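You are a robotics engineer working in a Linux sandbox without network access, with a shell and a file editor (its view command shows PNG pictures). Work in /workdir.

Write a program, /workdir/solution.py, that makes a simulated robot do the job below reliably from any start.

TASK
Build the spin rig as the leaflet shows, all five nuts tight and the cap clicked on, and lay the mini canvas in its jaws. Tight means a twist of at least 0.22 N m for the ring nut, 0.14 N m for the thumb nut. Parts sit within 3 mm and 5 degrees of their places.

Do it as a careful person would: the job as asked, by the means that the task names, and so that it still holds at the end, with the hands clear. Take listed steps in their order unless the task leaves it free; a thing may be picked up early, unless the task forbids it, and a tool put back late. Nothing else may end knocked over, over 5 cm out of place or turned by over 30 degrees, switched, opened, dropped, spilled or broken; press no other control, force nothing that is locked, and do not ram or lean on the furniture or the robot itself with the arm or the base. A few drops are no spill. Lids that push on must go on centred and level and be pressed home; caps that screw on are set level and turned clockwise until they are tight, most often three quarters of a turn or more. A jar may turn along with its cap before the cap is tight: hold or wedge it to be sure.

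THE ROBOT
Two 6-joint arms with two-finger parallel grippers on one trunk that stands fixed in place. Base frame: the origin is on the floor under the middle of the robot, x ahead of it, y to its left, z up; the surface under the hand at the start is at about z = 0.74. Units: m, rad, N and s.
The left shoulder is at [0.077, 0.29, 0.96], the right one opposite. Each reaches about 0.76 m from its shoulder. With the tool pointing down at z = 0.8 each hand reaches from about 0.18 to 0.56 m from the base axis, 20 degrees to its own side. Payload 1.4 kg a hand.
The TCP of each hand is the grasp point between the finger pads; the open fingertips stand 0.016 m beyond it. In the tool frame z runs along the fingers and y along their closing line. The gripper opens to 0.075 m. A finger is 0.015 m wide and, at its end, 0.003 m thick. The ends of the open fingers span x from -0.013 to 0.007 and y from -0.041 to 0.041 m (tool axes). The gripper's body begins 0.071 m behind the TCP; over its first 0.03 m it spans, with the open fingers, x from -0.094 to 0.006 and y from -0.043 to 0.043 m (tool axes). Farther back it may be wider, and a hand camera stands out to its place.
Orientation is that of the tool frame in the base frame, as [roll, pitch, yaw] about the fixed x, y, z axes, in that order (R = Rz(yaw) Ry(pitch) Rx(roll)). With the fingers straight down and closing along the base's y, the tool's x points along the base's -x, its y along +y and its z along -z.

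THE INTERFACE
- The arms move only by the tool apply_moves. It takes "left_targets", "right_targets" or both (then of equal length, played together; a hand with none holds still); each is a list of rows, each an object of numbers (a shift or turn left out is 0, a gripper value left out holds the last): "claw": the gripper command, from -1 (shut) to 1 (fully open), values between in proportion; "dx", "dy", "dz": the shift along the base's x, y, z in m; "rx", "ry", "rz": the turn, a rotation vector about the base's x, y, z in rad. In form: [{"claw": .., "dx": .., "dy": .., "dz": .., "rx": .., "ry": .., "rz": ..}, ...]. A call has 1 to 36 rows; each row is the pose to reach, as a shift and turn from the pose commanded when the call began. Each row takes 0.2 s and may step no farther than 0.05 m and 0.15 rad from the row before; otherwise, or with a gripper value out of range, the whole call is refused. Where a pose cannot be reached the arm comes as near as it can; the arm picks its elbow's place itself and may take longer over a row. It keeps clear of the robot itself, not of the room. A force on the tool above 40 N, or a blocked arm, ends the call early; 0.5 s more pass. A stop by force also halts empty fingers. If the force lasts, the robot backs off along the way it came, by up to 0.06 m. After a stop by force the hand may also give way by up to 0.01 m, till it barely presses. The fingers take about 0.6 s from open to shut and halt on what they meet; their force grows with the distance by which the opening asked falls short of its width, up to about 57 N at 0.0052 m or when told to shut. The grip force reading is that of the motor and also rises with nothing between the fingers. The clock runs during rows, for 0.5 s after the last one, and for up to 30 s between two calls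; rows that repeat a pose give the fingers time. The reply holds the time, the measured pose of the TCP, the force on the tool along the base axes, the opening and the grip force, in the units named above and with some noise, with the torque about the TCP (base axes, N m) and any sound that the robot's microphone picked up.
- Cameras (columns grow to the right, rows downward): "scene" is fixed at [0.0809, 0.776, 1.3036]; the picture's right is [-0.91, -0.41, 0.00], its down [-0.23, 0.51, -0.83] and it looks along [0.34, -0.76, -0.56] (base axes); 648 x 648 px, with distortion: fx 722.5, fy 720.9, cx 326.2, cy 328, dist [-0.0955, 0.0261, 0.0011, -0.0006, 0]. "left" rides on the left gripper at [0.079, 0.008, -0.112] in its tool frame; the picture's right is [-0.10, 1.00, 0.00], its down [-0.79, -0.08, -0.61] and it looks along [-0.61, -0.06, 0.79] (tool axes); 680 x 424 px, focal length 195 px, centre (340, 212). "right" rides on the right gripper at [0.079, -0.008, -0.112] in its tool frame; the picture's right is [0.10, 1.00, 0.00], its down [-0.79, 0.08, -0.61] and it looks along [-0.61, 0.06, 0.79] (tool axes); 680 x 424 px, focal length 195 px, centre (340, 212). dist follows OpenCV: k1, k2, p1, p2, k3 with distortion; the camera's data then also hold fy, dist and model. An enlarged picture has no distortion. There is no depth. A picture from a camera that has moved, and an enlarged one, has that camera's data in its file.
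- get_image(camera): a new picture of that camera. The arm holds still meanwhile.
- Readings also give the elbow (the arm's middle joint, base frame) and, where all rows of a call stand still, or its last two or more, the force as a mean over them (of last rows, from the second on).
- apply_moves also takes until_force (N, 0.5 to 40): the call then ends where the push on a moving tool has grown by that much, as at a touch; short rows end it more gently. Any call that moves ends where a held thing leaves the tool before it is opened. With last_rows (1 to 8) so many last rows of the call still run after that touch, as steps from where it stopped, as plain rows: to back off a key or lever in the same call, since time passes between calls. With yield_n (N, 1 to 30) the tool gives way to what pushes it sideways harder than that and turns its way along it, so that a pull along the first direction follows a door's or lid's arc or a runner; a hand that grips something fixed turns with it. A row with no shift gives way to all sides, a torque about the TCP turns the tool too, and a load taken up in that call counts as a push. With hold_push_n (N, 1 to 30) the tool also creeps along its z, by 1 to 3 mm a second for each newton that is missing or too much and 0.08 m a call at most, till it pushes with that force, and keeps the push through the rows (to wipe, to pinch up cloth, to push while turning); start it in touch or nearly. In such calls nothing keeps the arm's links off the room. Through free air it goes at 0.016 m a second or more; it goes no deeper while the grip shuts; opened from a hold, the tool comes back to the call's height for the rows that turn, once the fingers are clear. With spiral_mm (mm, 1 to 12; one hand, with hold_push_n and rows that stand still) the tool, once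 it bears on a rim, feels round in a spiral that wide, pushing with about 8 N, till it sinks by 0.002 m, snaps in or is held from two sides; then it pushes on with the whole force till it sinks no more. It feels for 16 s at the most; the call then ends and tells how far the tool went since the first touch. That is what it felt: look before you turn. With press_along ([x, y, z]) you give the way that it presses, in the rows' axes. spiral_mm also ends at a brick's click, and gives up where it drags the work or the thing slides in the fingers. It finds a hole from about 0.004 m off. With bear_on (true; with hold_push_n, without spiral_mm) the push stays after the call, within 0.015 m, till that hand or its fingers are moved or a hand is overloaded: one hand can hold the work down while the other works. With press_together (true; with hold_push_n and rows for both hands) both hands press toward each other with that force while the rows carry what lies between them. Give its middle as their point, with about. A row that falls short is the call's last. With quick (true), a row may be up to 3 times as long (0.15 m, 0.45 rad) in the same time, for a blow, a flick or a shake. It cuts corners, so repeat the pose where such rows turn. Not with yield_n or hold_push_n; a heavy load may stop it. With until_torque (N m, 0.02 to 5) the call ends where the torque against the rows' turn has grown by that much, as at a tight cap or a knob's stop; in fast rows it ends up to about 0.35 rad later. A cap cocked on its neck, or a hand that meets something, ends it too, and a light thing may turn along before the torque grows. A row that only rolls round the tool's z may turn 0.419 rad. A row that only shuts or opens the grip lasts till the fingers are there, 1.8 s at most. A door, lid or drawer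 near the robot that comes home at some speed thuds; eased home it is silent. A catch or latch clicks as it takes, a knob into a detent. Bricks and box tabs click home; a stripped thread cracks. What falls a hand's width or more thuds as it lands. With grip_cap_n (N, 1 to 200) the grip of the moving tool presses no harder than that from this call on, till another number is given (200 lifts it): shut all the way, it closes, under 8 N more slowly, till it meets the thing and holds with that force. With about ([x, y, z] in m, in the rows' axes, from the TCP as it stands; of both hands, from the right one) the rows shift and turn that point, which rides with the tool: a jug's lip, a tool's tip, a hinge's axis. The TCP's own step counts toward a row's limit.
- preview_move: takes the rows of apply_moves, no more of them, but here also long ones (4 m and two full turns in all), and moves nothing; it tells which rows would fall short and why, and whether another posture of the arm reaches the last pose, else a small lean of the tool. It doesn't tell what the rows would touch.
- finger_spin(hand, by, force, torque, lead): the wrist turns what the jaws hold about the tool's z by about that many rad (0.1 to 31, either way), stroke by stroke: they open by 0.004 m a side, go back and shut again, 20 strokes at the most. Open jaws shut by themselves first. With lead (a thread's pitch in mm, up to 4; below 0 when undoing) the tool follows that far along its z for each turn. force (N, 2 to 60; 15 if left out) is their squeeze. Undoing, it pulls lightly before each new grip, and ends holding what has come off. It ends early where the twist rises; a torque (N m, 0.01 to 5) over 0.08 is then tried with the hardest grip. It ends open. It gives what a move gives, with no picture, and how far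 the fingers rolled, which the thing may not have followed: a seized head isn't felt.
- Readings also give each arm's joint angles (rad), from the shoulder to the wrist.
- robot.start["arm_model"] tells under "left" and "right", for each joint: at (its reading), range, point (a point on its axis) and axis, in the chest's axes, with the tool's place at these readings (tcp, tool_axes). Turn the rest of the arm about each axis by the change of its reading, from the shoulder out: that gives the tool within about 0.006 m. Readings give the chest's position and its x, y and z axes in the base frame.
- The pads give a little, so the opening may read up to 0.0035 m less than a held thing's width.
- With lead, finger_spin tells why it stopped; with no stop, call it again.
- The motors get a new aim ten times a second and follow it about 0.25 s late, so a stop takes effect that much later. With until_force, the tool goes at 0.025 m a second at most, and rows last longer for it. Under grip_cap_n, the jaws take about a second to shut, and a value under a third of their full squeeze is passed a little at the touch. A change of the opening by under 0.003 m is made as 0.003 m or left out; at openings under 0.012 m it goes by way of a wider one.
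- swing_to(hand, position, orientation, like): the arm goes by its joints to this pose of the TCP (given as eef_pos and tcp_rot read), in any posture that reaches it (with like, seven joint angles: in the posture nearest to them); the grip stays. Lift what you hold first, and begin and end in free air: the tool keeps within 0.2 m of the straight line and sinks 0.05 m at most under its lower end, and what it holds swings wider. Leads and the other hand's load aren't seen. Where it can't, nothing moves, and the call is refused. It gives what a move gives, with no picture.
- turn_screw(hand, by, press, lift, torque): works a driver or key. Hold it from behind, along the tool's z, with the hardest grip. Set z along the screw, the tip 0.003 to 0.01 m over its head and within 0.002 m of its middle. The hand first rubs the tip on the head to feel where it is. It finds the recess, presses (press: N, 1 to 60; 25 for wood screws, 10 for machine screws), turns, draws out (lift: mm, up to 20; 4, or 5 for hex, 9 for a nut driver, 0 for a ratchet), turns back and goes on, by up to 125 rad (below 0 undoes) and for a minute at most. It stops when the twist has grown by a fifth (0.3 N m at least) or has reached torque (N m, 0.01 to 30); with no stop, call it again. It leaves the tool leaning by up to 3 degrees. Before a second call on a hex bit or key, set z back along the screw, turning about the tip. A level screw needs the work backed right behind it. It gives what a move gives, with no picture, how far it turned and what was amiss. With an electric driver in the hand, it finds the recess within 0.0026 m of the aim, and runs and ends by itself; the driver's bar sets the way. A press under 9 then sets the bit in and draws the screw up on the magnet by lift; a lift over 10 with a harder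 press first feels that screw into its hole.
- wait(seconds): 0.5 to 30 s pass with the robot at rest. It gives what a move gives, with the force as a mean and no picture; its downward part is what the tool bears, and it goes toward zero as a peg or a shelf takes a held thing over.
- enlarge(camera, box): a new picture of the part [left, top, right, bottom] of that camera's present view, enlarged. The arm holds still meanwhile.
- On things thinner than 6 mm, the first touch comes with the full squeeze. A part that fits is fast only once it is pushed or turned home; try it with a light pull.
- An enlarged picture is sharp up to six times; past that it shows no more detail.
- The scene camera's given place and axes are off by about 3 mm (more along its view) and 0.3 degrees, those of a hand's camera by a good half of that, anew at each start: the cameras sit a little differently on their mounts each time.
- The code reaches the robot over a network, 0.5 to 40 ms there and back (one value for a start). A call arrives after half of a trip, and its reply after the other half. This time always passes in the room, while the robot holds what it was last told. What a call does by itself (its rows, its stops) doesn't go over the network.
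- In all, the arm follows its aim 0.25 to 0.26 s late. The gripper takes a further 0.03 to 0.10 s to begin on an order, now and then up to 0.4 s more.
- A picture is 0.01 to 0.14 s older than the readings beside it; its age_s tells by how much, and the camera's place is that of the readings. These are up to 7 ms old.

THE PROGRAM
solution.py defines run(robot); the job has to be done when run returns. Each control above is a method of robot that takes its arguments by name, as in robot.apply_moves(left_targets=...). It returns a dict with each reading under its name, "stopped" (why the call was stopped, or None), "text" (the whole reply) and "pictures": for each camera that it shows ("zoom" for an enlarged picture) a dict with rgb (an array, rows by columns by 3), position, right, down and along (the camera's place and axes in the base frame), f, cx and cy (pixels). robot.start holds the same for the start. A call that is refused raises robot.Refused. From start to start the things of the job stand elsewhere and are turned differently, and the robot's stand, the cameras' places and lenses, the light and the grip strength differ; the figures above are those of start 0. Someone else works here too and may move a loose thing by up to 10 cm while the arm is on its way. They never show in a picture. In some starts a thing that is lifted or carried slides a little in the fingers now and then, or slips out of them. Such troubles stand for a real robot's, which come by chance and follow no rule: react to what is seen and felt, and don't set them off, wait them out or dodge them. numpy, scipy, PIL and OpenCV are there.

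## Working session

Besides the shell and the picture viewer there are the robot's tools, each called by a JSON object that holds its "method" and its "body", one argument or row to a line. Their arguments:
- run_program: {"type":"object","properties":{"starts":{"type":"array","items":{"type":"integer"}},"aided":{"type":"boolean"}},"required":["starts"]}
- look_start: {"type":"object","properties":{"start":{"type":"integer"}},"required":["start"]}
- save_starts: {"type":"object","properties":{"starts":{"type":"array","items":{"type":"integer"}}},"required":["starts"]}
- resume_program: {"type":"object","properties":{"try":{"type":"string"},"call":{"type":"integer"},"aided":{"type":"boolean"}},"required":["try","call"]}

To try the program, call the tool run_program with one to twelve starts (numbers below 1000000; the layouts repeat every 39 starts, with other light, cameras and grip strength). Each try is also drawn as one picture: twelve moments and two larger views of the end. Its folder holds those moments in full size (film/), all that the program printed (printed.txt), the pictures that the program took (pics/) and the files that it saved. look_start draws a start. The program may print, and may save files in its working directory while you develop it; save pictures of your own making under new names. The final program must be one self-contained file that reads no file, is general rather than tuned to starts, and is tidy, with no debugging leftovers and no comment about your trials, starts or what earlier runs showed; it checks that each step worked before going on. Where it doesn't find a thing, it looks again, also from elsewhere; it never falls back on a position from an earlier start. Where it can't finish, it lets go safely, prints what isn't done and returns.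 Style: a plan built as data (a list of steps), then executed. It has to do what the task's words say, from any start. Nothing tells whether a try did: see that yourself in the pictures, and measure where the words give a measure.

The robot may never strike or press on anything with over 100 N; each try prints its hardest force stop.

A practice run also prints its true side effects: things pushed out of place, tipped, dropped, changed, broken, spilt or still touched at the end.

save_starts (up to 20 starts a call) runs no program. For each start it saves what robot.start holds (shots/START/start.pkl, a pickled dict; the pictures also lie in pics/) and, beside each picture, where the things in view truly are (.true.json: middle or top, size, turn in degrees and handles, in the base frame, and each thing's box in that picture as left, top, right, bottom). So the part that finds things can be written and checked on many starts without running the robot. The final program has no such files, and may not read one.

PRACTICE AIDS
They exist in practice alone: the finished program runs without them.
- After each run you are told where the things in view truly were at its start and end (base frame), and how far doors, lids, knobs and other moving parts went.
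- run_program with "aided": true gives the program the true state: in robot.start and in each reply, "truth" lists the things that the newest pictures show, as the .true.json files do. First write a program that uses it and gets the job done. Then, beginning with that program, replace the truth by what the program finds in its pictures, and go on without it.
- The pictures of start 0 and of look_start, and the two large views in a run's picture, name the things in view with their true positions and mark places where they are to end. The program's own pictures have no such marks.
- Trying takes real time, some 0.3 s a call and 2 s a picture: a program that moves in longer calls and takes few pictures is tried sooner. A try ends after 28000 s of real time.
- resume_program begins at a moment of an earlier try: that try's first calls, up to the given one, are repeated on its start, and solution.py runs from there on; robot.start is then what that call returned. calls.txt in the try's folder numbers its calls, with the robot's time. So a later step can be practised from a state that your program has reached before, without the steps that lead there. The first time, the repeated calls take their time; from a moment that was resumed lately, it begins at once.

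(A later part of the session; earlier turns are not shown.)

```bash
cd /workdir && cat src/m_handle.py src/n_mount.py src/o_rotor.py
```

```text
# ---------------------------------------------------------------- taking and setting down

def spot_of(thing, margin=0.012):
    return thing.middle(), thing.shape.ball[1] + margin


def neighbours(world, arm, thing):
    """What a thing rests on or rides with, and may be fitted together with it."""
    if thing.kind.on_rib(thing.frame()) and not thing.fitted and world.one(BOARD).known:
        return [world.one(BOARD)]
    return []


def watch_rig(world, arm, spot, also=()):
    """Fits the rig, and what else is named, to a close-up of a (point, radius) spot. Tells what was seen."""
    view = close_up(arm, *spot)
    shown = in_sight(world, arm, view, [thing for thing in world.things if thing.fitted and thing not in also], 6)
    return world.believe(world.sight(arm, [view], list(also) + shown)) if also or shown else []


def scan_rotor(world, arm):
    """Tries all turns of the rotor on a picture, and takes the one that meets clearly the most edges."""
    hub = world.one(HUB)
    parts = [part for part in world.rotor() if part.kind.period and (part is not hub or len(world.rotor()) == 1)]
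    radius = max(part.shape.ball[1] for part in parts)
    view, back = close_up(arm, hub.middle(), radius + 0.03), inverse(arm.camera.frame())
    view = view.level(int(np.log2(max(view.focal * radius / length(carry(back, hub.middle())) / 60, 1))))
    blockers = [item for item in world.blockers(arm, parts) if item[0].ball[1] > 0.021]
    angles, merits = np.arange(0, 360 if len(parts) > 2 else 180) * DEG, []
    for angle in angles:
        with hub.turned(angle):
            edges = [visible_edges(Term(view, part.shape, back @ part.frame(), blockers), 2.0) for part in parts]
        merits.append(sum(np.sum(view.edginess(pixels[None], normals) - 0.2) for _, pixels, normals in edges if len(pixels)))
    LOG('scan', np.argmax(merits), np.max(merits) - np.median(merits))
    if np.max(merits) > np.median(merits) + 12:
        hub.local = hub.local @ upright(0, 0, 0, angles[np.argmax(merits)])


def servo(arm, target, observe, point, tolerance, tries):
    """Looks and moves till the tool is on the pose that target gives, as judged at a point in the tool's axes."""
    for attempt in range(tries + 1):
        observe()
        miss = carry(target(), point) - carry(arm.frame(), point)
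        tilt = length(gap(target(), arm.frame())[3:])
        LOG('  servo', miss * 1000, 'tilt %.1f' % (tilt / DEG))
        if attempt == tries or (length(miss[:2]) < tolerance and abs(miss[2]) < 1.3 * tolerance and tilt < 1.5 * DEG):
            return length(miss)
        glide(arm, target(), 0.008)


def inspect(world, arm, thing):
    """Has a close look at a thing, and finds it again if it is not where it was."""
    if thing.fitted:
        for scale in (1, 6):
            world.loosen_rotor(scale * 1.5 * DEG)
            if len(watch_rig(world, arm, (carry(arm.frame(), (0, 0, 0.02)), 0.08))):
                return
        raise Trouble('the rig is not to be seen')
    if thing not in watch(world, arm, [thing] + neighbours(world, arm, thing), [spot_of(thing, 0.02)]):
        find_again(world, arm, thing)
        raise Trouble('the %s was not where it had been' % thing.kind.name)


def go_before(world, arm, tool):
    """Takes the hand to this pose, with the other arm out of the way, and looks round."""
    if not arm.partner.grasp:
        park(world, arm.partner)
    travel(world, arm, arm.joints_for(tool))
    take_bearings(world, arm, arm.picture())


def approach(world, thing, choice, onward):
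    """Takes a hand to before the thing, and tells which grasp is best now that it has been seen from near."""
    for _ in range(3):
        arm = choice.arm
        LOG('approach', thing.kind.name, arm.side, 'cost %.2f' % choice.cost, choice.index)
        go_before(world, arm, backed(thing.frame() @ choice.grasp.tool, STANDOFF))
        inspect(world, arm, thing)
        choice = best_pick(world, thing, onward, [arm]) or best_pick(world, thing, onward, world.arms)
        if choice is None:
            raise Trouble('the %s cannot be taken as it lies' % thing.kind.name)
        if choice.arm is arm and length(gap(thing.frame() @ choice.grasp.tool, arm.frame())[3:]) < 0.6:
            break
    return choice


def close_in(world, arm, thing, target, tolerance):
    """Looks and moves till the open fingers stand round a thing."""
    if servo(arm, target, lambda: inspect(world, arm, thing), (0, 0, PAD_POINT), tolerance, 3) > 0.005:
        raise Trouble('the fingers did not get round the %s' % thing.kind.name)


def reach_round(world, arm, thing, grasp):
    """Brings the open fingers round a thing."""
    def target(distance=0.0):
        return backed(thing.frame() @ grasp.tool, distance)
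    arm.open_to(grasp.width + 2 * FINGER_GAP)
    travel(world, arm, arm.joints_for(target(STANDOFF)))
    glide(arm, target(0.022))
    close_in(world, arm, thing, lambda: target(0.022), 0.0025)
    glide(arm, target(), 0.008)
    close_in(world, arm, thing, target, 0.0014)
    arm.grasp = grasp


def shut_on(arm, thing, force):
    arm.shut(force)
    LOG('  shut %.1f of %.1f' % (arm.opening * 1000, arm.grasp.width * 1000))
    if not -0.0045 < arm.opening - arm.grasp.width < 0.002:
        raise Trouble('the %s is not between the fingers as it should be' % thing.kind.name)


def grip(world, arm, thing, grasp):
    reach_round(world, arm, thing, grasp)
    shut_on(arm, thing, grasp.force)


def take_in_hand(arm, thing):
    """Notes that the gripped thing now rides with the hand, squared and centred by the pads."""
    nominal = inverse(arm.grasp.tool)
    step = gap(inverse(arm.frame()) @ thing.frame(), nominal) * (1, 0, 1, 0, 1, 0)
    thing.put(arm, arm.frame() @ nudged(nominal, step), np.array([1 * MM, 0.3 * MM, 0.8 * MM, 2 * DEG, 2 * DEG, 1.5 * DEG]))
    arm.held, thing.fitted = thing, False


def pick(world, thing, choice, onward):
    """Takes a loose thing up, and tells how it was taken."""
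    choice = approach(world, thing, choice, onward)
    arm = choice.arm
    grip(world, arm, thing, choice.grasp)
    take_in_hand(arm, thing)
    draw_away(world, arm, STANDOFF * UP)
    if thing not in watch(world, arm, [thing], [spot_of(thing)]):
        raise Trouble('the %s does not sit well in the fingers' % thing.kind.name)
    LOG('  in hand', gap(thing.local, inverse(arm.grasp.tool)) * ([1000] * 3 + [57.3] * 3))
    return choice


def as_held(arm):
    return arm.grasp._replace(tool=inverse(arm.held.local))


def open_hand(arm):
    if arm.held:
        arm.held.put(None, arm.held.frame(), doubts(1.5, 1.5, 2, 2))
    arm.held = arm.grasp = None
    if arm.claw == -1:
        arm.open_to(arm.opening + 2 * FINGER_GAP)


def let_go(arm):
    """Opens the fingers and draws the hand back."""
    open_hand(arm)
    glide(arm, backed(arm.frame(), STANDOFF))
# ---------------------------------------------------------------- fitting a held part onto the rig

PASSED = 0.0023
IN_HAND_DRIFT = np.array([0.2 * MM, 0.05 * MM, 0.2 * MM, 0.2 * DEG, 0.6 * DEG, 0.2 * DEG])
ABOVE_ENTRY = 0.015
LIGHT_PUSH = 1.3


class Mating:
    """A held part on its way down onto its seat, which is given in the axes of the part that carries it.

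    catches are the heights above the seat at which it may catch, the highest first.
    """

    def __init__(self, world, arm, carrier, seat, catches):
        self.world, self.arm, self.thing, self.carrier, self.seat, self.catches = world, arm, arm.held, carrier, seat, catches

    def tool(self, height, aside=(0, 0, 0), lean=(0, 0, 0)):
        return nudged(self.carrier.frame() @ self.seat, np.r_[height * UP + aside, lean]) @ inverse(self.thing.local)

    def miss(self):
        return gap(self.thing.frame(), self.carrier.frame() @ self.seat)

    def height(self):
        return self.miss()[2]

    def observe(self):
        """Looks at the part and its seat; if they are not where they should be, once more with wider doubts."""
        middle = (self.carrier.frame() @ self.seat + self.thing.frame())[:3, 3] / 2
        for scale in (1, 8):
            self.world.loosen_rotor(scale * 1.5 * DEG)
            self.thing.doubt(scale * IN_HAND_DRIFT)
            seen = watch_rig(self.world, self.arm, (middle, 0.075), [self.thing])
            LOG('   miss', self.miss() * ([1000] * 3 + [57.3] * 3))
            if self.thing in seen and len(seen) > 1:
                return
        raise Trouble('the %s or its seat is not to be seen' % self.thing.kind.name)

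    def centre(self, height):
        glide(self.arm, self.tool(height), 0.006)
        servo(self.arm, lambda: self.tool(height), self.observe, self.thing.local[:3, 3], 0.0012, 3)

    def sweep(self, direction, tilt=7 * DEG, push=LIGHT_PUSH, reach=0.0055):
        """Dips one side of the part's hole, draws that side in against the peg and levels the part, bearing down lightly."""
        height, way = self.height(), np.array([np.cos(direction), np.sin(direction), 0])
        rows = np.arange(1, 19)
        offsets = np.interp(rows, (0, 4, 10, 15, 18), (self.miss()[:3] @ way, 0.0025, -reach, -0.7 * reach, 0))
        tilts = np.interp(rows, (0, 4, 10, 15), (0, tilt, tilt, 0))
        tools = [self.tool(height, way * offset, np.cross(UP, way) * lean) for offset, lean in zip(offsets, tilts)]
        checked(self.arm, self.arm.follow(self.arm.joints_for(np.array(tools)), rest=0, free=False,
                                          bend=self.arm.bend_for(-push * UP, self.thing.frame()[:3, 3])))
        LOG('   swept', self.miss() * ([1000] * 3 + [57.3] * 3))

    def wag(self, angle, push=LIGHT_PUSH):
        """Turns the part to and fro, bearing down lightly."""
        angles = np.interp(np.arange(1, 19), (0, 4, 13, 18), (0, angle, -angle, 0))
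        tools = [self.tool(self.height(), lean=yaw * UP) for yaw in angles]
        checked(self.arm, self.arm.follow(self.arm.joints_for(np.array(tools)), rest=0, free=False,
                                          bend=self.arm.bend_for(-push * UP, self.thing.frame()[:3, 3])))
        LOG('   wagged', self.miss() * ([1000] * 3 + [57.3] * 3))

    def pass_below(self, level, aim):
        """Lowers the part toward aim till it is below level, feeling for the way where it catches."""
        lowest, stalls = self.height(), 0
        while stalls < 15:
            if stalls % 5 == 4:
                self.centre(self.height() + 0.004)
            glide(self.arm, self.tool(max(aim, self.height() - (0.005 if stalls else 0.014))), 0.003, free=False)
            LOG('   sank %.1f' % (aim * 1000), self.miss() * ([1000] * 3 + [57.3] * 3))
            if self.height() < level:
                return
            if self.height() < lowest - 0.004:
                lowest, stalls = self.height(), 0
            else:
                self.observe()
                stalls, miss = stalls + 1, self.miss()
                if self.thing.kind in (LOWER_BAR, UPPER_BAR) and self.height() < 0.012:
                    self.wag(min(2 + 1.5 * stalls, 10) * DEG * (-1) ** stalls)
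                else:
                    self.sweep(np.arctan2(miss[1], miss[0]) + self.world.rng.normal(0, 0.3))
        raise Trouble('the %s does not go down onto its seat' % self.thing.kind.name)

    def sink(self, floor):
        """Lowers the part past all catches till it is this high above its seat."""
        for catch in self.catches:
            if self.height() > catch + 0.006:
                self.pass_below(catch + 0.006, catch + 0.002)
                self.observe()
            if self.height() > catch - PASSED:
                self.pass_below(catch - PASSED, max(catch - 2 * PASSED, floor - 0.002))
        self.pass_below(floor + PASSED, floor - 0.002)

    def press(self, force):
        """Bears straight down on the part with this force and eases off again. Tells whether it clicked."""
        arm, joints = self.arm, self.arm.joints_for(self.tool(self.height()))
        bend = arm.bend_for(-force * UP, self.thing.frame()[:3, 3])
        arm.heard = ''
        arm.follow(np.tile(joints, (8, 1)), rest=3, free=False, bend=np.outer(np.arange(1, 9) / 8, bend))
        LOG('   pressed', force, self.miss() * ([1000] * 3 + [57.3] * 3), arm.force, arm.heard)
        arm.follow(np.tile(joints, (4, 1)), rest=0, free=False, bend=np.outer((0.75, 0.5, 0.25, 0), bend))
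        return 'click' in arm.heard

    def start(self):
        """Carries the part to just above its first catch."""
        go_before(self.world, self.arm, self.tool(self.catches[0] + ABOVE_ENTRY))
        self.observe()
        self.centre(self.catches[0] + 0.003)

    def leave(self, rest=0.0):
        """Lets go of the part and checks that it lies on its seat, or this high above it."""
        world, thing = self.world, self.thing
        let_go(self.arm)
        thing.put(self.carrier, self.carrier.frame() @ raised(self.seat, rest), doubts(0.4, 1.0 if rest else 0.3, 0.5, 1.0 if thing.kind.period else 0))
        thing.fitted = True
        world.loosen_rotor(3 * DEG)
        seen = watch_rig(world, self.arm, (thing.middle(), 0.08), [thing])
        if thing.kind is HUB:
            scan_rotor(world, self.arm)
        LOG('SITS', thing.kind.name, thing in seen, gap(thing.local, self.seat) * ([1000] * 3 + [57.3] * 3))
# ---------------------------------------------------------------- turning the rotor

NOTCH = 15 * DEG
ROLL_STEP = 0.11
NECK_CRANKS = pinches(21.2, 22, 0, range(0, 360, 30), 20, pitches=(0, 20))
BAR_CRANKS = [grasp for x in (-42, 42) for grasp in pinches(30, 2, x, (0, 180), 20, pitches=(0, -20, 20))]


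def free_turns(world):
    """The turns, in whole notches and the least first, through which the rotor can go without touching anything."""
    parts, axis = world.rotor(), world.one(HUB).frame()
    solids = [(thing.shape, thing.frame(), 0.0) for thing in world.things if thing.known and not thing.fitted and not thing.parent] + TRUNK
    turns = [0.0]
    for sign in (-1, 1):
        angles = sign * np.arange(1, 37) * NOTCH / 3
        moves = np.array([axis @ upright(0, 0, 0, angle) @ inverse(axis) for angle in angles])
        free = room([Mover(part.shape, moves @ part.frame(), 0.008, 0.0) for part in parts], solids, False) > 0.003
        turns += list(angles[np.logical_and.accumulate(free)][2::3])
    return sorted(turns, key=abs)


def turning_cost(angle):
    return 0.7 + 0.1 * abs(angle) if angle else 0


def roll(arm, axis, angle, sink=0.0, **options):
    """Turns the hand about the z axis of a frame, and lowers it by sink on the way. Tells whether it got to the end."""
    start = inverse(axis) @ arm.frame()
    tools = [axis @ upright(0, 0, -share * sink, share * angle) @ start for share in eased(int(1.25 * abs(angle) / ROLL_STEP) + 2)]
    return arm.follow(arm.joints_for(np.array(tools)), **options)


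def best_crank(world, angle):
    """The best grasp for turning the rotor so far, in the axes of the part that is taken, and that part."""
    hub, bars = world.one(HUB), [part for part in world.rotor() if part.kind in (LOWER_BAR, UPPER_BAR)]
    options, grasps = [], BAR_CRANKS if bars else NECK_CRANKS
    for arm, part in itertools.product(world.arms, bars or [hub]):
        costs = np.zeros(len(grasps))
        for share in np.linspace(0, 1, int(abs(angle) / (2 * NOTCH)) + 2):
            with hub.turned(share * angle):
                costs = np.maximum(costs, rate_grasps(arm, part.frame()[None], grasps, obstacles(world, arm), STANDOFF)[:, 0])
        options += [(Choice(cost + grasp.cost, arm, grasp), part) for cost, grasp in zip(costs, grasps)]
    return min(options, key=lambda option: option[0].cost)


def turn_rotor(world, angle):
    """Takes the rotor near its middle and turns it, in two goes if one is too much for the arms."""
    hub, ((cost, arm, grasp, _), part) = world.one(HUB), best_crank(world, angle)
    LOG('turn rotor %.0f' % (angle / DEG), arm.side, cost)
    if cost > BEARABLE_COST and abs(angle) > 2.5 * NOTCH:
        turn_rotor(world, angle / 2)
        return turn_rotor(world, angle / 2)
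    if cost == np.inf:
        raise Trouble('the rotor cannot be turned')
    go_before(world, arm, backed(part.frame() @ grasp.tool, STANDOFF))
    grip(world, arm, part, grasp)
    before = arm.frame()
    done = roll(arm, hub.frame(), angle)
    hub.local = hub.local @ upright(0, 0, 0, yaw_of(arm.frame() @ inverse(before)))
    world.loosen_rotor(3 * DEG)
    checked(arm, done)
    let_go(arm)
    inspect(world, arm, hub)
    if part is hub:
        scan_rotor(world, arm)
```

```bash
cd /workdir && cat src/p_fetch.py src/q_screw.py src/z_plan.py; cat dev/go.sh dev/hooks.py dev/lg.sh dev/ov.py dev/sc.py dev/off.py dev/lib.py dev/chk.py
```

```text
# ---------------------------------------------------------------- getting a part into the right hand

STAGING_COST = 1.5
Seat = namedtuple('Seat', 'carrier frames')
Seat.__doc__ = 'A place on the rig: the kind of part that carries it, and the poses that fill it, in the axes of that part.'


def open_seats(world, step):
    taken = [thing.frame()[:3, 3] for thing in world.all(step.kind) if thing.fitted]
    return [seat for seat in step.seats
            if all(length(carry(world.one(seat.carrier).frame(), seat.frames[0, :3, 3]) - place) > 0.008 for place in taken)]


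def rate_seats(world, arm, thing, step, grasps):
    """For each grasp, open seat and pose on it, the cost of fitting the thing so."""
    goals = np.array([world.one(seat.carrier).frame() @ seat.frames for seat in open_seats(world, step)])
    return rate_places(world, arm, thing, grasps, raised(goals, step.rest), step.catches[0] + ABOVE_ENTRY)


def rate_onward(world, thing, step, turns):
    """For each arm and grasp, the least cost of fitting the thing, and the turn of the rotor that goes with it."""
    grasps, onward, angles = GRASPS[thing.kind], {}, {}
    usable = [i for i, grasp in enumerate(grasps) if -grasp.tool[2, 2] > np.cos(step.most_pitch)]
    for arm in world.arms:
        costs = np.full((len(turns), len(grasps)), np.inf)
        for row, angle in zip(costs, turns):
            with world.one(HUB).turned(angle):
                row[usable] = rate_seats(world, arm, thing, step, [grasps[i] for i in usable]).min(axis=(1, 2))
            row += turning_cost(angle)
        onward[arm], angles[arm] = costs.min(axis=0), np.array(turns)[costs.argmin(axis=0)]
    return onward, angles


def free_spots(world, thing, count):
    """Places on the table with room round them, as near as may be to where both arms work well."""
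    spots = np.array([(x, y, TABLE_Z + 0.004) for x in np.arange(0.23, 0.5, 0.015) for y in np.arange(-0.42, 0.43, 0.015)])
    radius, base = thing.shape.ball[1] if thing.shape.ball[1] < 0.07 else 0.04, world.one(BASE)
    clear = np.linalg.norm(spots[:, :2] - base.frame()[:2, 3], axis=1) - (0.13 if world.one(LOWER_BAR).fitted else 0.09)
    for other in world.things:
        if other.known and other is not thing and not other.fitted:
            level = spots + (other.frame()[2, 3] - TABLE_Z) * UP
            clear = np.minimum(clear, other.shape.distance(carry(inverse(other.frame()), level)))
    reaches = np.linalg.norm(spots[:, None, :2] - np.array(list(SHOULDERS.values()))[:, :2], axis=2)
    costs = np.where(clear > radius + 0.015, reaches.max(axis=1) - 3 * np.minimum(clear - radius, 0.04) + 0.5 * np.abs(spots[:, 0] - 0.33), np.inf)
    chosen = []
    while len(chosen) < count and costs.min() < np.inf:
        chosen.append(spots[costs.argmin()])
        costs[np.linalg.norm(spots - chosen[-1], axis=1) < 0.07] = np.inf
    yaws = np.arange(12) * 2 * NOTCH
    return np.array([[upright(x, y, TABLE_Z, yaw) for yaw in yaws] for x, y, _ in chosen])


def plan_staging(world, thing, onward):
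    """The best way to take a thing to a place from which it can be fitted: a choice of grasp, what each grasp costs, the place."""
    grasps, spots = GRASPS[thing.kind], free_spots(world, thing, 8)
    holding = {arm: rate_places(world, arm, thing, grasps, spots, STANDOFF) for arm in world.arms}
    own = np.array([grasp.cost for grasp in grasps])
    after = np.min([(holding[arm] + (onward[arm] + own)[:, None, None]).min(axis=0) for arm in world.arms], axis=0)
    if len(spins(thing.kind)) > 4:
        after[:] = after.min(axis=1, keepdims=True)
    totals = {arm: (holding[arm] + after).min(axis=(1, 2)) + STAGING_COST for arm in world.arms}
    return best_pick(world, thing, totals, world.arms), totals, spots, after


def set_down(world, arm, spots, extra=0.0):
    """Sets the held thing on the table, in the best of these poses."""
    thing = arm.held
    costs = rate_places(world, arm, thing, [as_held(arm)], spots, STANDOFF)[0] + extra
    if costs.min() == np.inf:
        raise Trouble('there is no place to set the %s down' % thing.kind.name)
    goal = spots[np.unravel_index(costs.argmin(), costs.shape)]
    LOG('set down', goal[:3, 3] * 1000, costs.min())

    def tool(height):
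        return raised(goal, height) @ inverse(thing.local)
    go_before(world, arm, tool(0.04))
    watch(world, arm, [thing], [spot_of(thing)])
    glide(arm, tool(0.01), 0.008)
    glide(arm, tool(arm.grasp.hover - 0.003), 0.003, free=False)
    place = thing.frame()
    let_go(arm)
    thing.found(upright(*place[:2, 3], TABLE_Z, yaw_of(place)))
    inspect(world, arm, thing)


def nearest_loose(world, step):
    """Of the loose things of the step's kind, those that are known, the handiest first."""
    loose = [thing for thing in world.all(step.kind) if not thing.fitted]
    if not any(thing.known for thing in loose):
        survey(world, loose[:1])
    things = [thing for thing in loose if thing.known]
    if not things:
        raise Trouble('no %s was found' % step.kind.name)
    return sorted(things, key=lambda thing: min(abs(length(thing.middle()[:2] - shoulder[:2]) - 0.33) for shoulder in SHOULDERS.values()))


def prepare(world, step):
    """Turns the rotor and moves the part about till one hand can take it and fit it. Tells the part, the grasp and what each costs."""
    for _ in range(5):
        thing = nearest_loose(world, step)[0]
        onward, angles = rate_onward(world, thing, step, [0.0])
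        choice = best_pick(world, thing, onward, world.arms)
        if (choice is None or choice.cost > FAIR_COST) and step.turns_rotor:
            onward, angles = rate_onward(world, thing, step, [angle for angle in free_turns(world) if round(angle / NOTCH) % 2 == 0])
            choice = best_pick(world, thing, onward, world.arms)
        LOG('direct', choice and choice.cost)
        if choice is None or choice.cost > BEARABLE_COST:
            first, totals, spots, after = plan_staging(world, thing, onward)
            LOG('staged', first and first.cost)
            if first and (choice is None or first.cost < choice.cost):
                set_down(world, pick(world, thing, first, totals).arm, spots, after)
                continue
        if choice is None:
            raise Trouble('the %s cannot be brought to its seat' % thing.kind.name)
        if not angles[choice.arm][choice.index]:
            return thing, choice, {arm: np.where(angles[arm] == 0, onward[arm], np.inf) for arm in world.arms}
        turn_rotor(world, angles[choice.arm][choice.index])
    raise Trouble('the %s could not be made ready' % step.kind.name)


def best_mating(world, arm, step):
    """Chooses the seat for the held part."""
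    seats, costs = open_seats(world, step), rate_seats(world, arm, arm.held, step, [as_held(arm)])[0]
    LOG('place cost', costs.min())
    if costs.min() == np.inf:
        raise Trouble('the %s cannot be fitted as it is held' % step.kind.name)
    seat, way = np.unravel_index(costs.argmin(), costs.shape)
    return Mating(world, arm, world.one(seats[seat].carrier), seats[seat].frames[way], step.catches)
# ---------------------------------------------------------------- tightening nuts

PITCH = 1.5 * MM
TWIST_MARGIN = 1.6
SPIN_GRASPS = {RING_NUT: pinches(36, 3, force=45)[0], THUMB_NUT: pinches(18.6, 3, force=55)[0]}
HOLDS = [grasp for sign in (-1, 1) for grasp in pinches(30, 0, sign * 116, (90 + 90 * sign,), 30, pitches=(64, 58, 52, 45, 35))]
SPINNING_HAND = Shape().drum(45, 0, 45).drum(80, 45, 71).drum(112, 71, 160).drum(85, 160, 260)
Window = namedtuple('Window', 'cost arm grasp angle')
Window.__doc__ = 'A grasp from which a hand can roll clockwise by angle.'


def best_window(world, arm, nut):
    """The best stroke that an arm can make on a nut."""
    grasp, turns = SPIN_GRASPS[nut.kind], np.array([upright(0, 0, 0, -i * NOTCH) for i in range(24)])
    costs = rate_grasps(arm, nut.frame() @ turns, [grasp], obstacles(world, arm, [nut]), 0.0)[0]
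    return min((Window(np.roll(costs, -first)[:count + 1].max() + 12 / count, arm, grasp._replace(tool=turns[first] @ grasp.tool), count * NOTCH)
                for first in range(24) for count in range(3, 15)), key=lambda window: window.cost)


def best_hold(world, arm):
    """The best way for an arm to hold the end of a bar, if it can out of the way of a hand at the middle, and that bar."""
    bars = [world.one(LOWER_BAR), world.one(UPPER_BAR)]
    frames, solids = np.array([bar.frame() for bar in bars]), obstacles(world, arm)
    spinning = [(SPINNING_HAND, world.one(RING_NUT).frame(), 0.006)]
    costs = np.minimum(rate_grasps(arm, frames, HOLDS, solids + spinning, 0.0), rate_grasps(arm, frames, HOLDS, solids, 0.0) + 3)
    grasp, bar = np.unravel_index(costs.argmin(), costs.shape)
    return Choice(costs.min(), arm, HOLDS[grasp]), bars[bar]


def ready_to_spin(world, nut):
    """Turns the rotor to where a hand works well on the nut, with the other hand holding a bar if the nut is the middle one."""
    def cost(arm, angle):
        with world.one(HUB).turned(angle):
            holding = best_hold(world, arm.partner)[0].cost if nut.kind is RING_NUT else 0
            return best_window(world, arm, nut).cost + holding + turning_cost(angle)
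    turns = [angle for angle in free_turns(world) if nut.kind is not RING_NUT or abs(angle) < 0.8]
    least, angle, side = min((cost(arm, angle), angle, side) for angle in turns for side, arm in enumerate(world.arms))
    LOG('spin', side, least, angle / DEG)
    if least == np.inf:
        raise Trouble('the %s cannot be turned where it is' % nut.kind.name)
    if angle:
        turn_rotor(world, angle)
    arm = world.arms[side]
    if nut.kind is RING_NUT:
        choice, bar = best_hold(world, arm.partner)
        if choice.cost == np.inf:
            raise Trouble('the rotor cannot be held')
        go_before(world, choice.arm, backed(bar.frame() @ choice.grasp.tool, STANDOFF))
        grip(world, choice.arm, bar, choice.grasp)
    window = best_window(world, arm, nut)
    if window.cost == np.inf:
        raise Trouble('there is no room to turn the %s' % nut.kind.name)
    return window


def stroke(window, nut, twist):
    """Turns a gripped nut clockwise, at the last in small steps. Tells whether the wrist felt this twist."""
    arm, axis = window.arm, nut.frame()
    start, push = arm.frame(), arm.bend_for(-1.0 * UP, nut.middle())
    friction = arm.friction.terms[5, 2] * STIFFNESS[5]
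    roll(arm, axis, -window.angle, PITCH * window.angle / (2 * np.pi), free=False, bend=push, until_torque=0.1)
    done, held = -wrap(yaw_of(arm.frame() @ inverse(start)) + 2) + 2, inverse(axis) @ arm.frame()
    LOG('  stroke %.0f of %.0f' % (done / DEG, window.angle / DEG), 'Tz', arm.torque[2], friction)
    for angle in np.arange(2 * DEG, min(window.angle - done, 50 * DEG), 2 * DEG):
        checked(arm, arm.follow(arm.joints_for(axis @ upright(0, 0, 0, -angle) @ held)[None], rest=1, free=False))
        LOG('    twist', arm.torque[2])
        if arm.torque[2] - friction > twist:
            return True
    return False


def tighten(world, step):
    """Runs the nut that was put on last down its thread, stroke by stroke, till it is tight."""
    nut = next(nut for nut in world.all(step.kind) if nut.fitted and not nut.tight)
    window = ready_to_spin(world, nut)
    arm, seat = window.arm, step.seats[0].frames[0, 2, 3]
    go_before(world, arm, backed(nut.frame() @ window.grasp.tool, STANDOFF))
    reach_round(world, arm, nut, window.grasp)
    CHECKPOINT(world, window)
    for _ in range(int(12 * np.pi / window.angle) + 3):
        shut_on(arm, nut, window.grasp.force)
        tight = stroke(window, nut, TWIST_MARGIN * step.twist)
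        arm.open_to(window.grasp.width + 2 * FINGER_GAP)
        nut.doubt(doubts(0, 0.7, 0, 0))
        inspect(world, arm, nut)
        LOG('  nut height', (nut.local[2, 3] - seat) * 1000, tight)
        if tight:
            break
        back = wrap(yaw_of(nut.frame() @ window.grasp.tool @ inverse(arm.frame())) - 2) + 2
        checked(arm, roll(arm, nut.frame(), back))
        close_in(world, arm, nut, lambda: nut.frame() @ window.grasp.tool, 0.0014)
    for hand in (arm, arm.partner):
        if hand.grasp:
            let_go(hand)
    if not tight or nut.local[2, 3] > seat + 0.002:
        raise Trouble('the %s did not come down tight' % nut.kind.name)
    nut.tight = True
# ---------------------------------------------------------------- the plan

def bring(world, step):
    """Fetches the step's part and lowers it onto its seat as far as it goes by itself."""
    mating = best_mating(world, pick(world, *prepare(world, step)).arm, step)
    mating.start()
    CHECKPOINT(world, mating)
    mating.sink(step.rest + mating.arm.grasp.hover)
    return mating


def slip_on(world, step):
    bring(world, step).leave(step.rest)


def click_on(world, step):
    mating = bring(world, step)
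    if not any(mating.press(force) for force in (10, 17, 24, 31)):
        raise Trouble('the %s did not click' % step.kind.name)
    mating.leave()


class Step:
    """One thing to do with a part. It may catch at heights above its seat and comes to rest at another, all in mm."""

    def __init__(self, action, kind, seats, catches=(), rest=0.0, twist=0.0, most_pitch=90):
        self.action, self.kind, self.seats, self.twist = action, kind, seats, twist
        self.catches, self.rest, self.most_pitch = np.multiply(catches, MM), rest * MM, most_pitch * DEG
        self.turns_rotor = kind in (LOWER_BAR, UPPER_BAR, JAW, THUMB_NUT, CANVAS)


def on(carrier, z, x=0.0, yaws=range(0, 360, 15)):
    return [Seat(carrier, np.array([upright(x * MM, 0, z * MM, yaw * DEG) for yaw in yaws]))]


JAW_SEATS = [seat for bar in (LOWER_BAR, UPPER_BAR) for x, yaw in ((92.7, 0), (-92.7, 180)) for seat in on(bar, 10, x, [yaw])]
STUD_SEATS = [seat for bar in (LOWER_BAR, UPPER_BAR) for x in (113, -113) for seat in on(bar, 15.5, x)]
PLAN = [
    Step(slip_on, WASHER, on(BASE, 30), (62, 56)),
    Step(slip_on, CAGE, on(BASE, 35), (57, 51)),
    Step(slip_on, WASHER, on(BASE, 41), (51, 45)),
    Step(slip_on, BUSH, on(BASE, 46), (46, 40)),
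    Step(slip_on, SLEEVE, on(BASE, 10), (82, 36, 20)),
    Step(slip_on, HUB, on(BASE, 46), (46, 38)),
    Step(slip_on, LOWER_BAR, on(HUB, 8, yaws=(0, 180)), (38, 31, 6)),
    Step(slip_on, UPPER_BAR, on(LOWER_BAR, 0, yaws=(90, -90)), (33, 26, 5)),
    Step(slip_on, WIDE_WASHER, on(HUB, 18), (28, 21)),
    Step(slip_on, RING_NUT, on(HUB, 22), (24, 17.5), rest=4.5),
    Step(tighten, RING_NUT, on(HUB, 22), twist=0.22),
    Step(click_on, CAP, on(BASE, 86), (6,), rest=2),
    *[Step(slip_on, JAW, JAW_SEATS, (17, 5))] * 4,
    *[Step(slip_on, THUMB_NUT, STUD_SEATS, (11.5,), rest=4.5), Step(tighten, THUMB_NUT, STUD_SEATS, twist=0.14)] * 4,
]
#!/bin/bash
# usage: go.sh RUN CALL 'python body using w, x'
d=$(ls -d /workdir/runs/$1*|head -1)
cat > /workdir/solution.py <<EOF
import sys; sys.path.insert(0,'/workdir/dev')
import hooks,traceback
m=hooks.module();globals().update({k:v for k,v in m.__dict__.items() if not k.startswith('__')})
def run(robot):
    R=hooks.install(m,robot);w,x=hooks.restore(m,R,'$d/state_$2.pkl');LOG=m.LOG
    try:
$(echo "$3" | sed 's/^/        /')
    except Exception: LOG(traceback.format_exc()[-700:]);m.CHECKPOINT(w)
EOF
"""development hooks: log + overlays + checkpoints"""
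import os
os.environ['OMP_NUM_THREADS']=os.environ['OPENBLAS_NUM_THREADS']='1'
import sys,time,pickle,types,glob
import numpy as np,cv2
cv2.setNumThreads(1)
np.set_printoptions(suppress=True,linewidth=200,precision=1)
def module():
    m=types.ModuleType('sol');sys.modules['sol']=m
    for f in sorted(glob.glob('/workdir/src/*.py')): exec(compile(open(f).read(),f,'exec'),m.__dict__)
    return m
class Rob:
    """counts calls and logs odd replies"""
    def __init__(s,r,log,n=0): s.r,s.start,s.Refused,s.n,s.t,s.log,s.last=r,r.start,r.Refused,n,0,log,None
    def __getattr__(s,k):
        f=getattr(s.r,k)
        def g(**a):
            rep=f(**a);s.n+=1;s.t=rep.get('time_s',s.t);s.last=rep
            if rep.get('stopped') or 'out of reach' in rep['text'] or 'sound' in rep['text'].lower() or k in('finger_spin',) or 'hold_push_n' in a:
                s.log('  !',k,{x:v for x,v in a.items() if 'targets' not in x},' | '.join(l for l in rep['text'].splitlines() if not l.startswith(('left_','right_','chest','time_s')))[:600])
            return rep
        return g
def install(m,robot,n=0):
    f=open('log.txt','a',buffering=1);os.makedirs('ov',exist_ok=True)
    def log(*a): print('[%d %.0fs c%.0f]'%(R.n,R.t,time.process_time()),*a,file=f)
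    R=Rob(robot,log,n);m.LOG=log;m.CHECKPOINT=lambda w,x=None:save(m,w,str(R.n),x)
    sight=m.World.sight
    def sight2(w,arm,views,bodies,*a,**k):
        sg=sight(w,arm,views,bodies,*a,**k);nv=len(views);st=sg.fit.steps
        nm=lambda b:b.kind.name.split()[-1] if hasattr(b,'kind') else 'fing'
        log('  see',arm.side[0],' '.join('%s:%.2f/%d:%.1f'%(nm(b),sg.support[b],sg.count[b],1000*m.length(st[i*nv,:3])) for i,b in enumerate(bodies)))
        ims=[];fr=[m.nudged(t.frame,s) for t,s in zip(sg.terms,st)]
        for j,v in enumerate(views):
            im=v.rgb[:,:,::-1].copy()
            for i in range(j,len(sg.terms),nv):
                t=sg.terms[i];oth=[(sg.terms[o].shape,fr[o],-.00015) for o in range(j,len(sg.terms),nv) if o!=i]
                for p in m.visible_edges(m.Term(v,t.shape,fr[i],t.blockers+oth),7)[1]: cv2.circle(im,tuple(np.round(p*16).astype(int)),12,(0,0,255) if sg.fit.support[i]>.5 else (255,0,255),-1,cv2.LINE_AA,4)
            ims.append(im)
        cv2.imwrite('ov/%04d.jpg'%R.n,np.hstack([cv2.resize(i,(round(i.shape[1]*424/i.shape[0]),424)) for i in ims]),[1,88])
        return sg
    m.World.sight=sight2
    follow=m.Arm.follow;lf=open('lags.txt','a',buffering=1)
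    def follow2(a,path,*x,**k):
        b=a.motors;done=follow(a,path,*x,**k)
        if done and k.get('free',True) and k.get('rest',2): print(a.side,len(path),*np.round(np.r_[a.motors,a.motors-b,m.solve_joints(a.side,a.command)-a.motors,path[-1]-path[max(-4,-len(path))],a.joints()-path[-1]],4),file=lf)
        return done
    m.Arm.follow=follow2
    return R
class P(pickle.Pickler):
    def persistent_id(s,o): return s.ids.get(id(o))
class U(pickle.Unpickler):
    def persistent_load(s,k): return s.objs[k]
def shared(m,R):
    o={'robot':R}
    for k,v in m.__dict__.items():
        if isinstance(v,m.Kind): o[k]=v;o[k+'.shape']=v.shape
    for s in m.FINGERS: o['F%d'%s]=m.FINGERS[s]
    return o
def save(m,w,tag,extra=None):
    R=w.robot;p=P(open('state_%s.pkl'%tag,'wb'));p.ids={id(v):k for k,v in shared(m,R).items()};p.dump((w,R.n,extra));m.LOG('SAVED',tag)
def restore(m,R,path):
    u=U(open(path,'rb'));u.objs=shared(m,R);w,n,extra=u.load();R.n=n;[setattr(a,'friction',m.Friction()) for a in w.arms if not hasattr(a,'friction')];[setattr(a,'heard','') for a in w.arms];[setattr(t,'tight',False) for t in w.things if not hasattr(t,'tight')];w.arms[0].partner,w.arms[1].partner=w.arms[::-1];return w,extra
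def truth(R,*names):
    t=R.last.get('truth') or []
    if isinstance(t,dict): t=t['things']
    return 'TRUE '+'; '.join('%s %s yaw %s tilt %s'%(x['name'],np.round(np.array(x['centre'])*1000),x.get('yaw'),x.get('tilt')) for x in t if any(n in x['name'] for n in names))
def scene_zoom(R,point,name,half=22):
    p=R.start['pictures'].get('scene') or R.get_image(camera='scene')['pictures']['scene']
    d=np.array(point)-p['position'];z=d@p['along'];x,y=d@p['right']/z,d@p['down']/z;k=1-0.0955*(x*x+y*y);u,v=p['cx']+p['f']*x*k,p['cy']+p['f']*y*k
    im=R.enlarge(camera='scene',box=[int(u-54),int(v-54),int(u+54),int(v+54)])['pictures']['zoom']['rgb'];c=im.shape[0]//2;h=half*6
    cv2.imwrite('ov/s_%s.jpg'%name,cv2.resize(im[c-h:c+h,c-h:c+h,::-1],(440,440),interpolation=cv2.INTER_CUBIC))
#!/bin/bash
# usage: lg.sh RUN [exclude-regex]
grep -Ev "${2:- see |servo}" /workdir/runs/$1*/log.txt | sed -E 's/ c[0-9]+\]/]/; s/np.float64//g; s/([0-9]\.[0-9]{3})[0-9]+/\1/g' | tr -s ' ' | cut -c1-${W:-130}
import sys,glob,cv2; sys.path.insert(0,'/workdir/dev')
from draw import mont
d=glob.glob('/workdir/runs/%s*'%sys.argv[1])[0];fs=sorted(glob.glob(d+'/ov/*.jpg'))
sel=[d+'/ov/%04d.jpg'%int(x) for x in sys.argv[2:]] or fs[-4:]
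ims=[cv2.imread(f) for f in sel];mont(ims,1 if ims[0].shape[1]>900 else 2,sc=1 if len(ims)<=4 else .75)
import sys,glob,cv2,numpy as np; sys.path.insert(0,'/workdir/dev')
from draw import mont
mont([(255*(cv2.imread(f)/255.)**.6).astype(np.uint8) for f in sorted(glob.glob('/workdir/runs/%s*/ov/s_*.jpg'%sys.argv[1]))],3)
"""offline: restore a checkpoint without a robot"""
import sys,glob; sys.path.insert(0,'/workdir/dev')
import hooks,lib
m=hooks.module();globals().update({k:v for k,v in m.__dict__.items() if not k.startswith('__')})
m.LOG=print
class Fake: n=0
def state(path): return hooks.restore(m,Fake(),glob.glob('/workdir/runs/'+path)[0])
def pic(path): return View.of(lib.loadpic(glob.glob('/workdir/runs/'+path)[0]))
import glob,os,pickle,json,sys,time
def load(upto='z'):
    g={}
    for f in sorted(glob.glob('/workdir/src/*.py')):
        if os.path.basename(f)[0]<=upto: exec(compile(open(f).read(),f,'exec'),g)
    return g
def loadpic(path):
    import cv2
    c=json.load(open(path[:-4]+'.json'));c['rgb']=cv2.imread(path)[:,:,::-1].copy();return c
import sys,re,glob; sys.path.insert(0,'/workdir/dev')
from lay import things,np
for d in sorted(glob.glob('/workdir/runs/%s_start*'%sys.argv[1])):
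    s=int(d.split('start')[1]);TT=things(s);o=[]
    for l in open(d+'/log.txt'):
        if 'census' in l: print(l.strip())
        r=re.search(r'\] (.*) True \[(.*)\]',l)
        if r:
            p=np.array(r[2].split(),float);u=min(TT,key=lambda u:np.linalg.norm(p[:2]/1000-u['centre'][:2]));e=p-np.array(u['centre'])*1000
            o.append(r[1][-4:]+('(%.0f,%.0f)'%tuple(e[:2]) if np.linalg.norm(e[:2])<25 else '@%.0f,%.0f'%tuple(p[:2])))
    print(s,*o)
```

View /workdir/out/leaf.png

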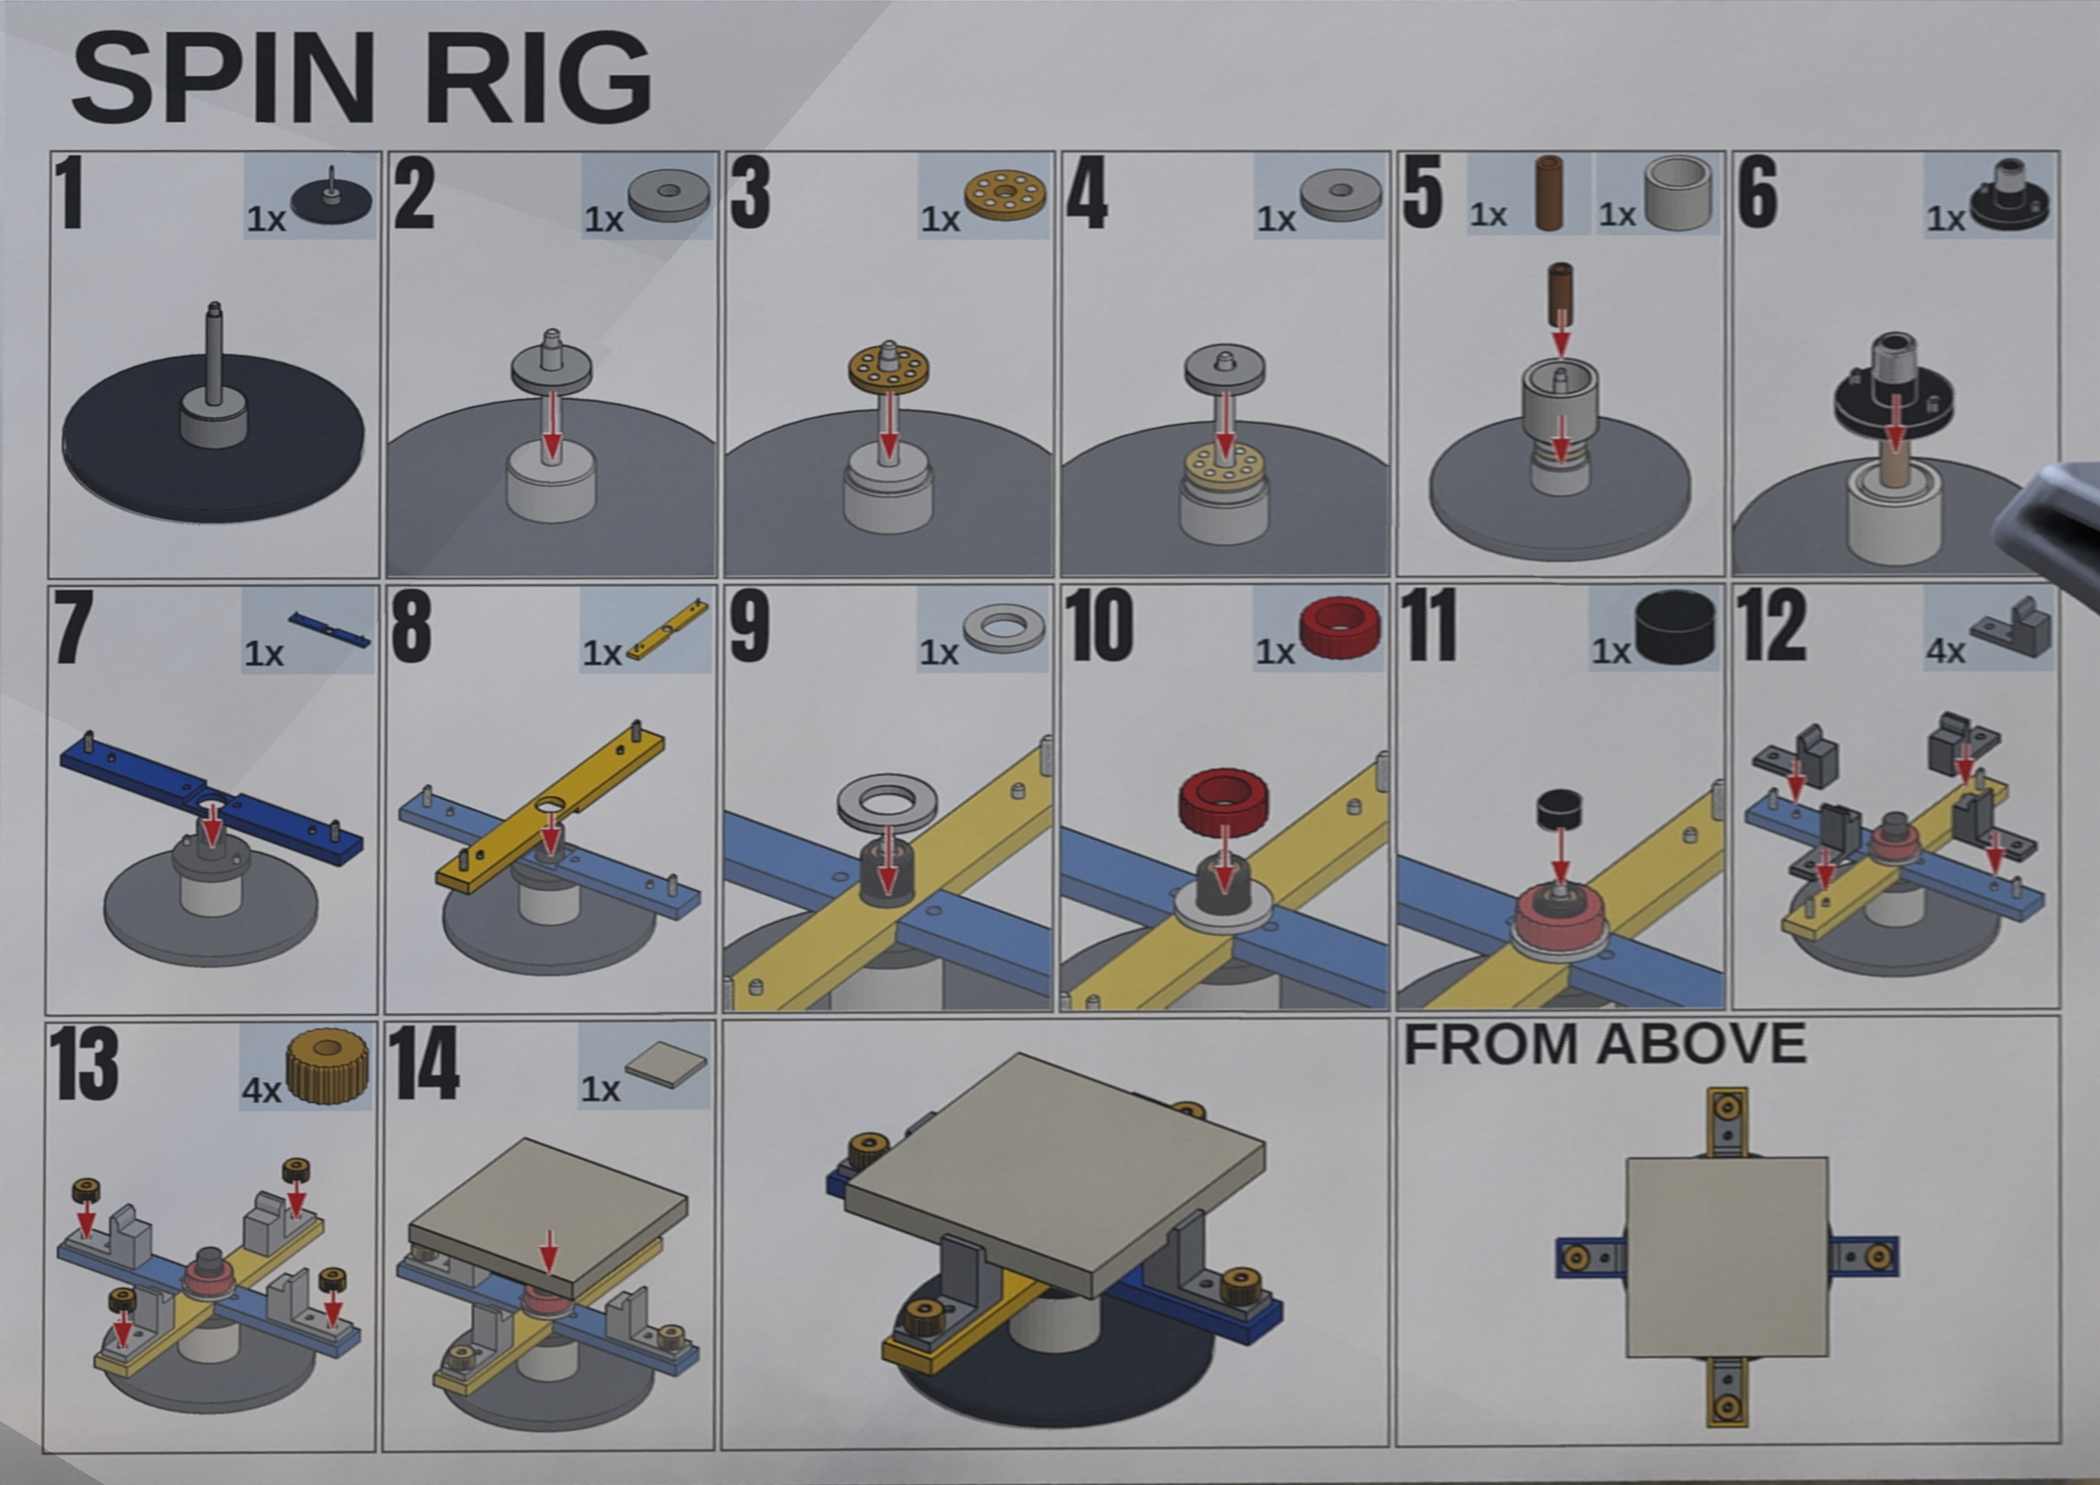

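```bash
cd /workdir && cat solution.py | tail -20; W=160 dev/lg.sh 043 | tail -30; ls runs/043*/ runs/043*/ov; cat dev/lay.py | head -30
```

```text
import sys; sys.path.insert(0,'/workdir/dev')
import hooks,traceback
m=hooks.module();globals().update({k:v for k,v in m.__dict__.items() if not k.startswith('__')})
def run(robot):
    R=hooks.install(m,robot);w,x=hooks.restore(m,R,'/workdir/runs/042_start0/state_550.pkl');LOG=m.LOG
    try:
        
        mt=x;a=mt.arm;cap=mt.thing;tip=carry(w.one(BASE).frame(),(0,0,.09))
        glide(a,mt.tool(0.04))
        travel(w,a,a.joints_for(hand_pose((0.33,0,1.0),1.6,1.95)));hooks.scene_zoom(R,cap.middle(),'0')
        mt.start();hooks.scene_zoom(R,tip,'1')
        glide(a,mt.tool(0.002),0.003,free=False);mt.observe();hooks.scene_zoom(R,tip,'2')
        mt.sweep(2.5);mt.observe();hooks.scene_zoom(R,tip,'3')
        mt.leave(0.004);m.CHECKPOINT(w);hooks.scene_zoom(R,tip,'4')
        
    except Exception: LOG(traceback.format_exc()[-700:]);m.CHECKPOINT(w)
[557 801s] miss [-2. 0.6 17.9 -0.4 0. 0.1]
[559 803s] miss [-0.4 0.3 8.4 -0.1 -0.1 0.4]
[563 805s] miss [-0. 1.2 4.2 0.1 -0.2 0.1]
[566 809s] swept [ 0.7 1.5 0.2 0. -0.1 -0.1]
[567 809s] miss [ 1.2 1.4 0.4 0.4 -0.5 -0.2]
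[572 812s] SITS cap True [-0.1 -0.2 1.3 0.1 -0.1 0. ]
[572 812s] SAVED 572
runs/043_start0/:
calls.txt
film
film.png
lags.txt
log.txt
ov
pics
printed.txt
solution.py
state_572.pkl

runs/043_start0/ov:
0556.jpg
0557.jpg
0559.jpg
0563.jpg
0567.jpg
0572.jpg
s_0.jpg
s_1.jpg
s_2.jpg
s_3.jpg
s_4.jpg
import sys; sys.path.insert(0,'/workdir/dev')
from lib import *
globals().update(load('c'))
np.set_printoptions(suppress=True,linewidth=200,precision=5)
def things(s):
    seen={}
    for c in ['scene','left','right']:
        for t in json.load(open(f'/workdir/shots/{s}/pics/000_{c}.true.json'))['things']: seen[(t['name'],tuple(t['centre']))]=t
    return list(seen.values())
if __name__=='__main__':
  L=[]
  for s in range(20):
    st=pickle.load(open(f'shots/{s}/start.pkl','rb'))
    for h in('left','right'):
        m=st['arm_model'][h];P=np.array(m['point']);A=np.array(m['axis']);q=np.array(m['at'])
        er=np.cross(A[1],[0,0,1]);f=lambda p:np.array([(p-P[0])@er,p[2]])
        u,w=f(P[3])-f(P[1]),f(P[4])-f(P[3]);W=P[6]+A[6]*((P[5]-P[6])@A[6]);R=np.array(m['tool_axes']).T;d=f(W)-f(P[4])
        L.append([f(P[1])[0],length(u),length(w),length(d),np.arctan2(*u)-q[1],np.arctan2(*w)-q[1]-q[3],wrap(np.arctan2(*d)-q[1]-q[3]-q[4]),(W-P[0])@A[1],*(R.T@(m['tcp']-W))])
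    o=[]
    for t in things(s):
        d=[np.hypot(t['centre'][0]-.06,t['centre'][1]-y) for y in(.3,-.3)]
        if t['name']=='round rig base': o.insert(0,'base(%.2f,%.2f) %.2f/%.2f'%(*t['centre'][:2],*d))
        elif t['name']=='mini canvas': o.insert(1,'canvas(%.2f,%.2f,%d) %.2f'%(*t['centre'][:2],t['yaw']%90,d[0]))
        elif min(d)>.5 or min(d)<.17: o.append('%s %.2f'%(t['name'].split()[-1],min(d)))
    print(s,*o,sep='; ')
  print(np.mean(L,0),np.std(L,0))
```

```bash
cd /workdir && dev/go.sh 043 572 '
cap=w.one(CAP);tip=carry(w.one(BASE).frame(),(0,0,.09))
a=min(w.arms,key=lambda a:length(a.frame()[:3,3]-tip))
a.shut(40)
def tool(h): return pose(carry(w.one(BASE).frame(),(0,0,.098+h)),a.frame()[:3,:3])@pose((0,0,-FINGER_END))
glide(a,tool(0.006))
servo(a,lambda:tool(0.004),lambda:inspect(w,a,cap),(0,0,FINGER_END),0.0014,3)
hooks.scene_zoom(R,tip,"0")
glide(a,tool(-0.001),0.003,free=False)
for f in (5,10,15,20,25,30):
    j=a.joints_for(tool(0));b=a.bend_for(-f*UP,tip)
    a.follow(np.tile(j,(8,1)),rest=3,free=False,bend=np.outer(np.arange(1,9)/8,b))
    LOG(f,gap(a.frame(),tool(0))*1000,a.force,hooks.truth(R,"cap"),[l for l in R.last["text"].splitlines() if not l.startswith(("left_","right_","chest","time_s"))],[k for k in R.last if not k.startswith(("left","right"))])
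    if f in (10,20,30): hooks.scene_zoom(R,tip,"%d"%f)
    a.follow(np.tile(j,(4,1)),rest=0,free=False,bend=np.outer((.75,.5,.25,0),b))
    if a.heard: break
glide(a,tool(0.04));hooks.scene_zoom(R,tip,"9");a.open_to(0.04);m.CHECKPOINT(w)
'
```

```text
(no output)
```

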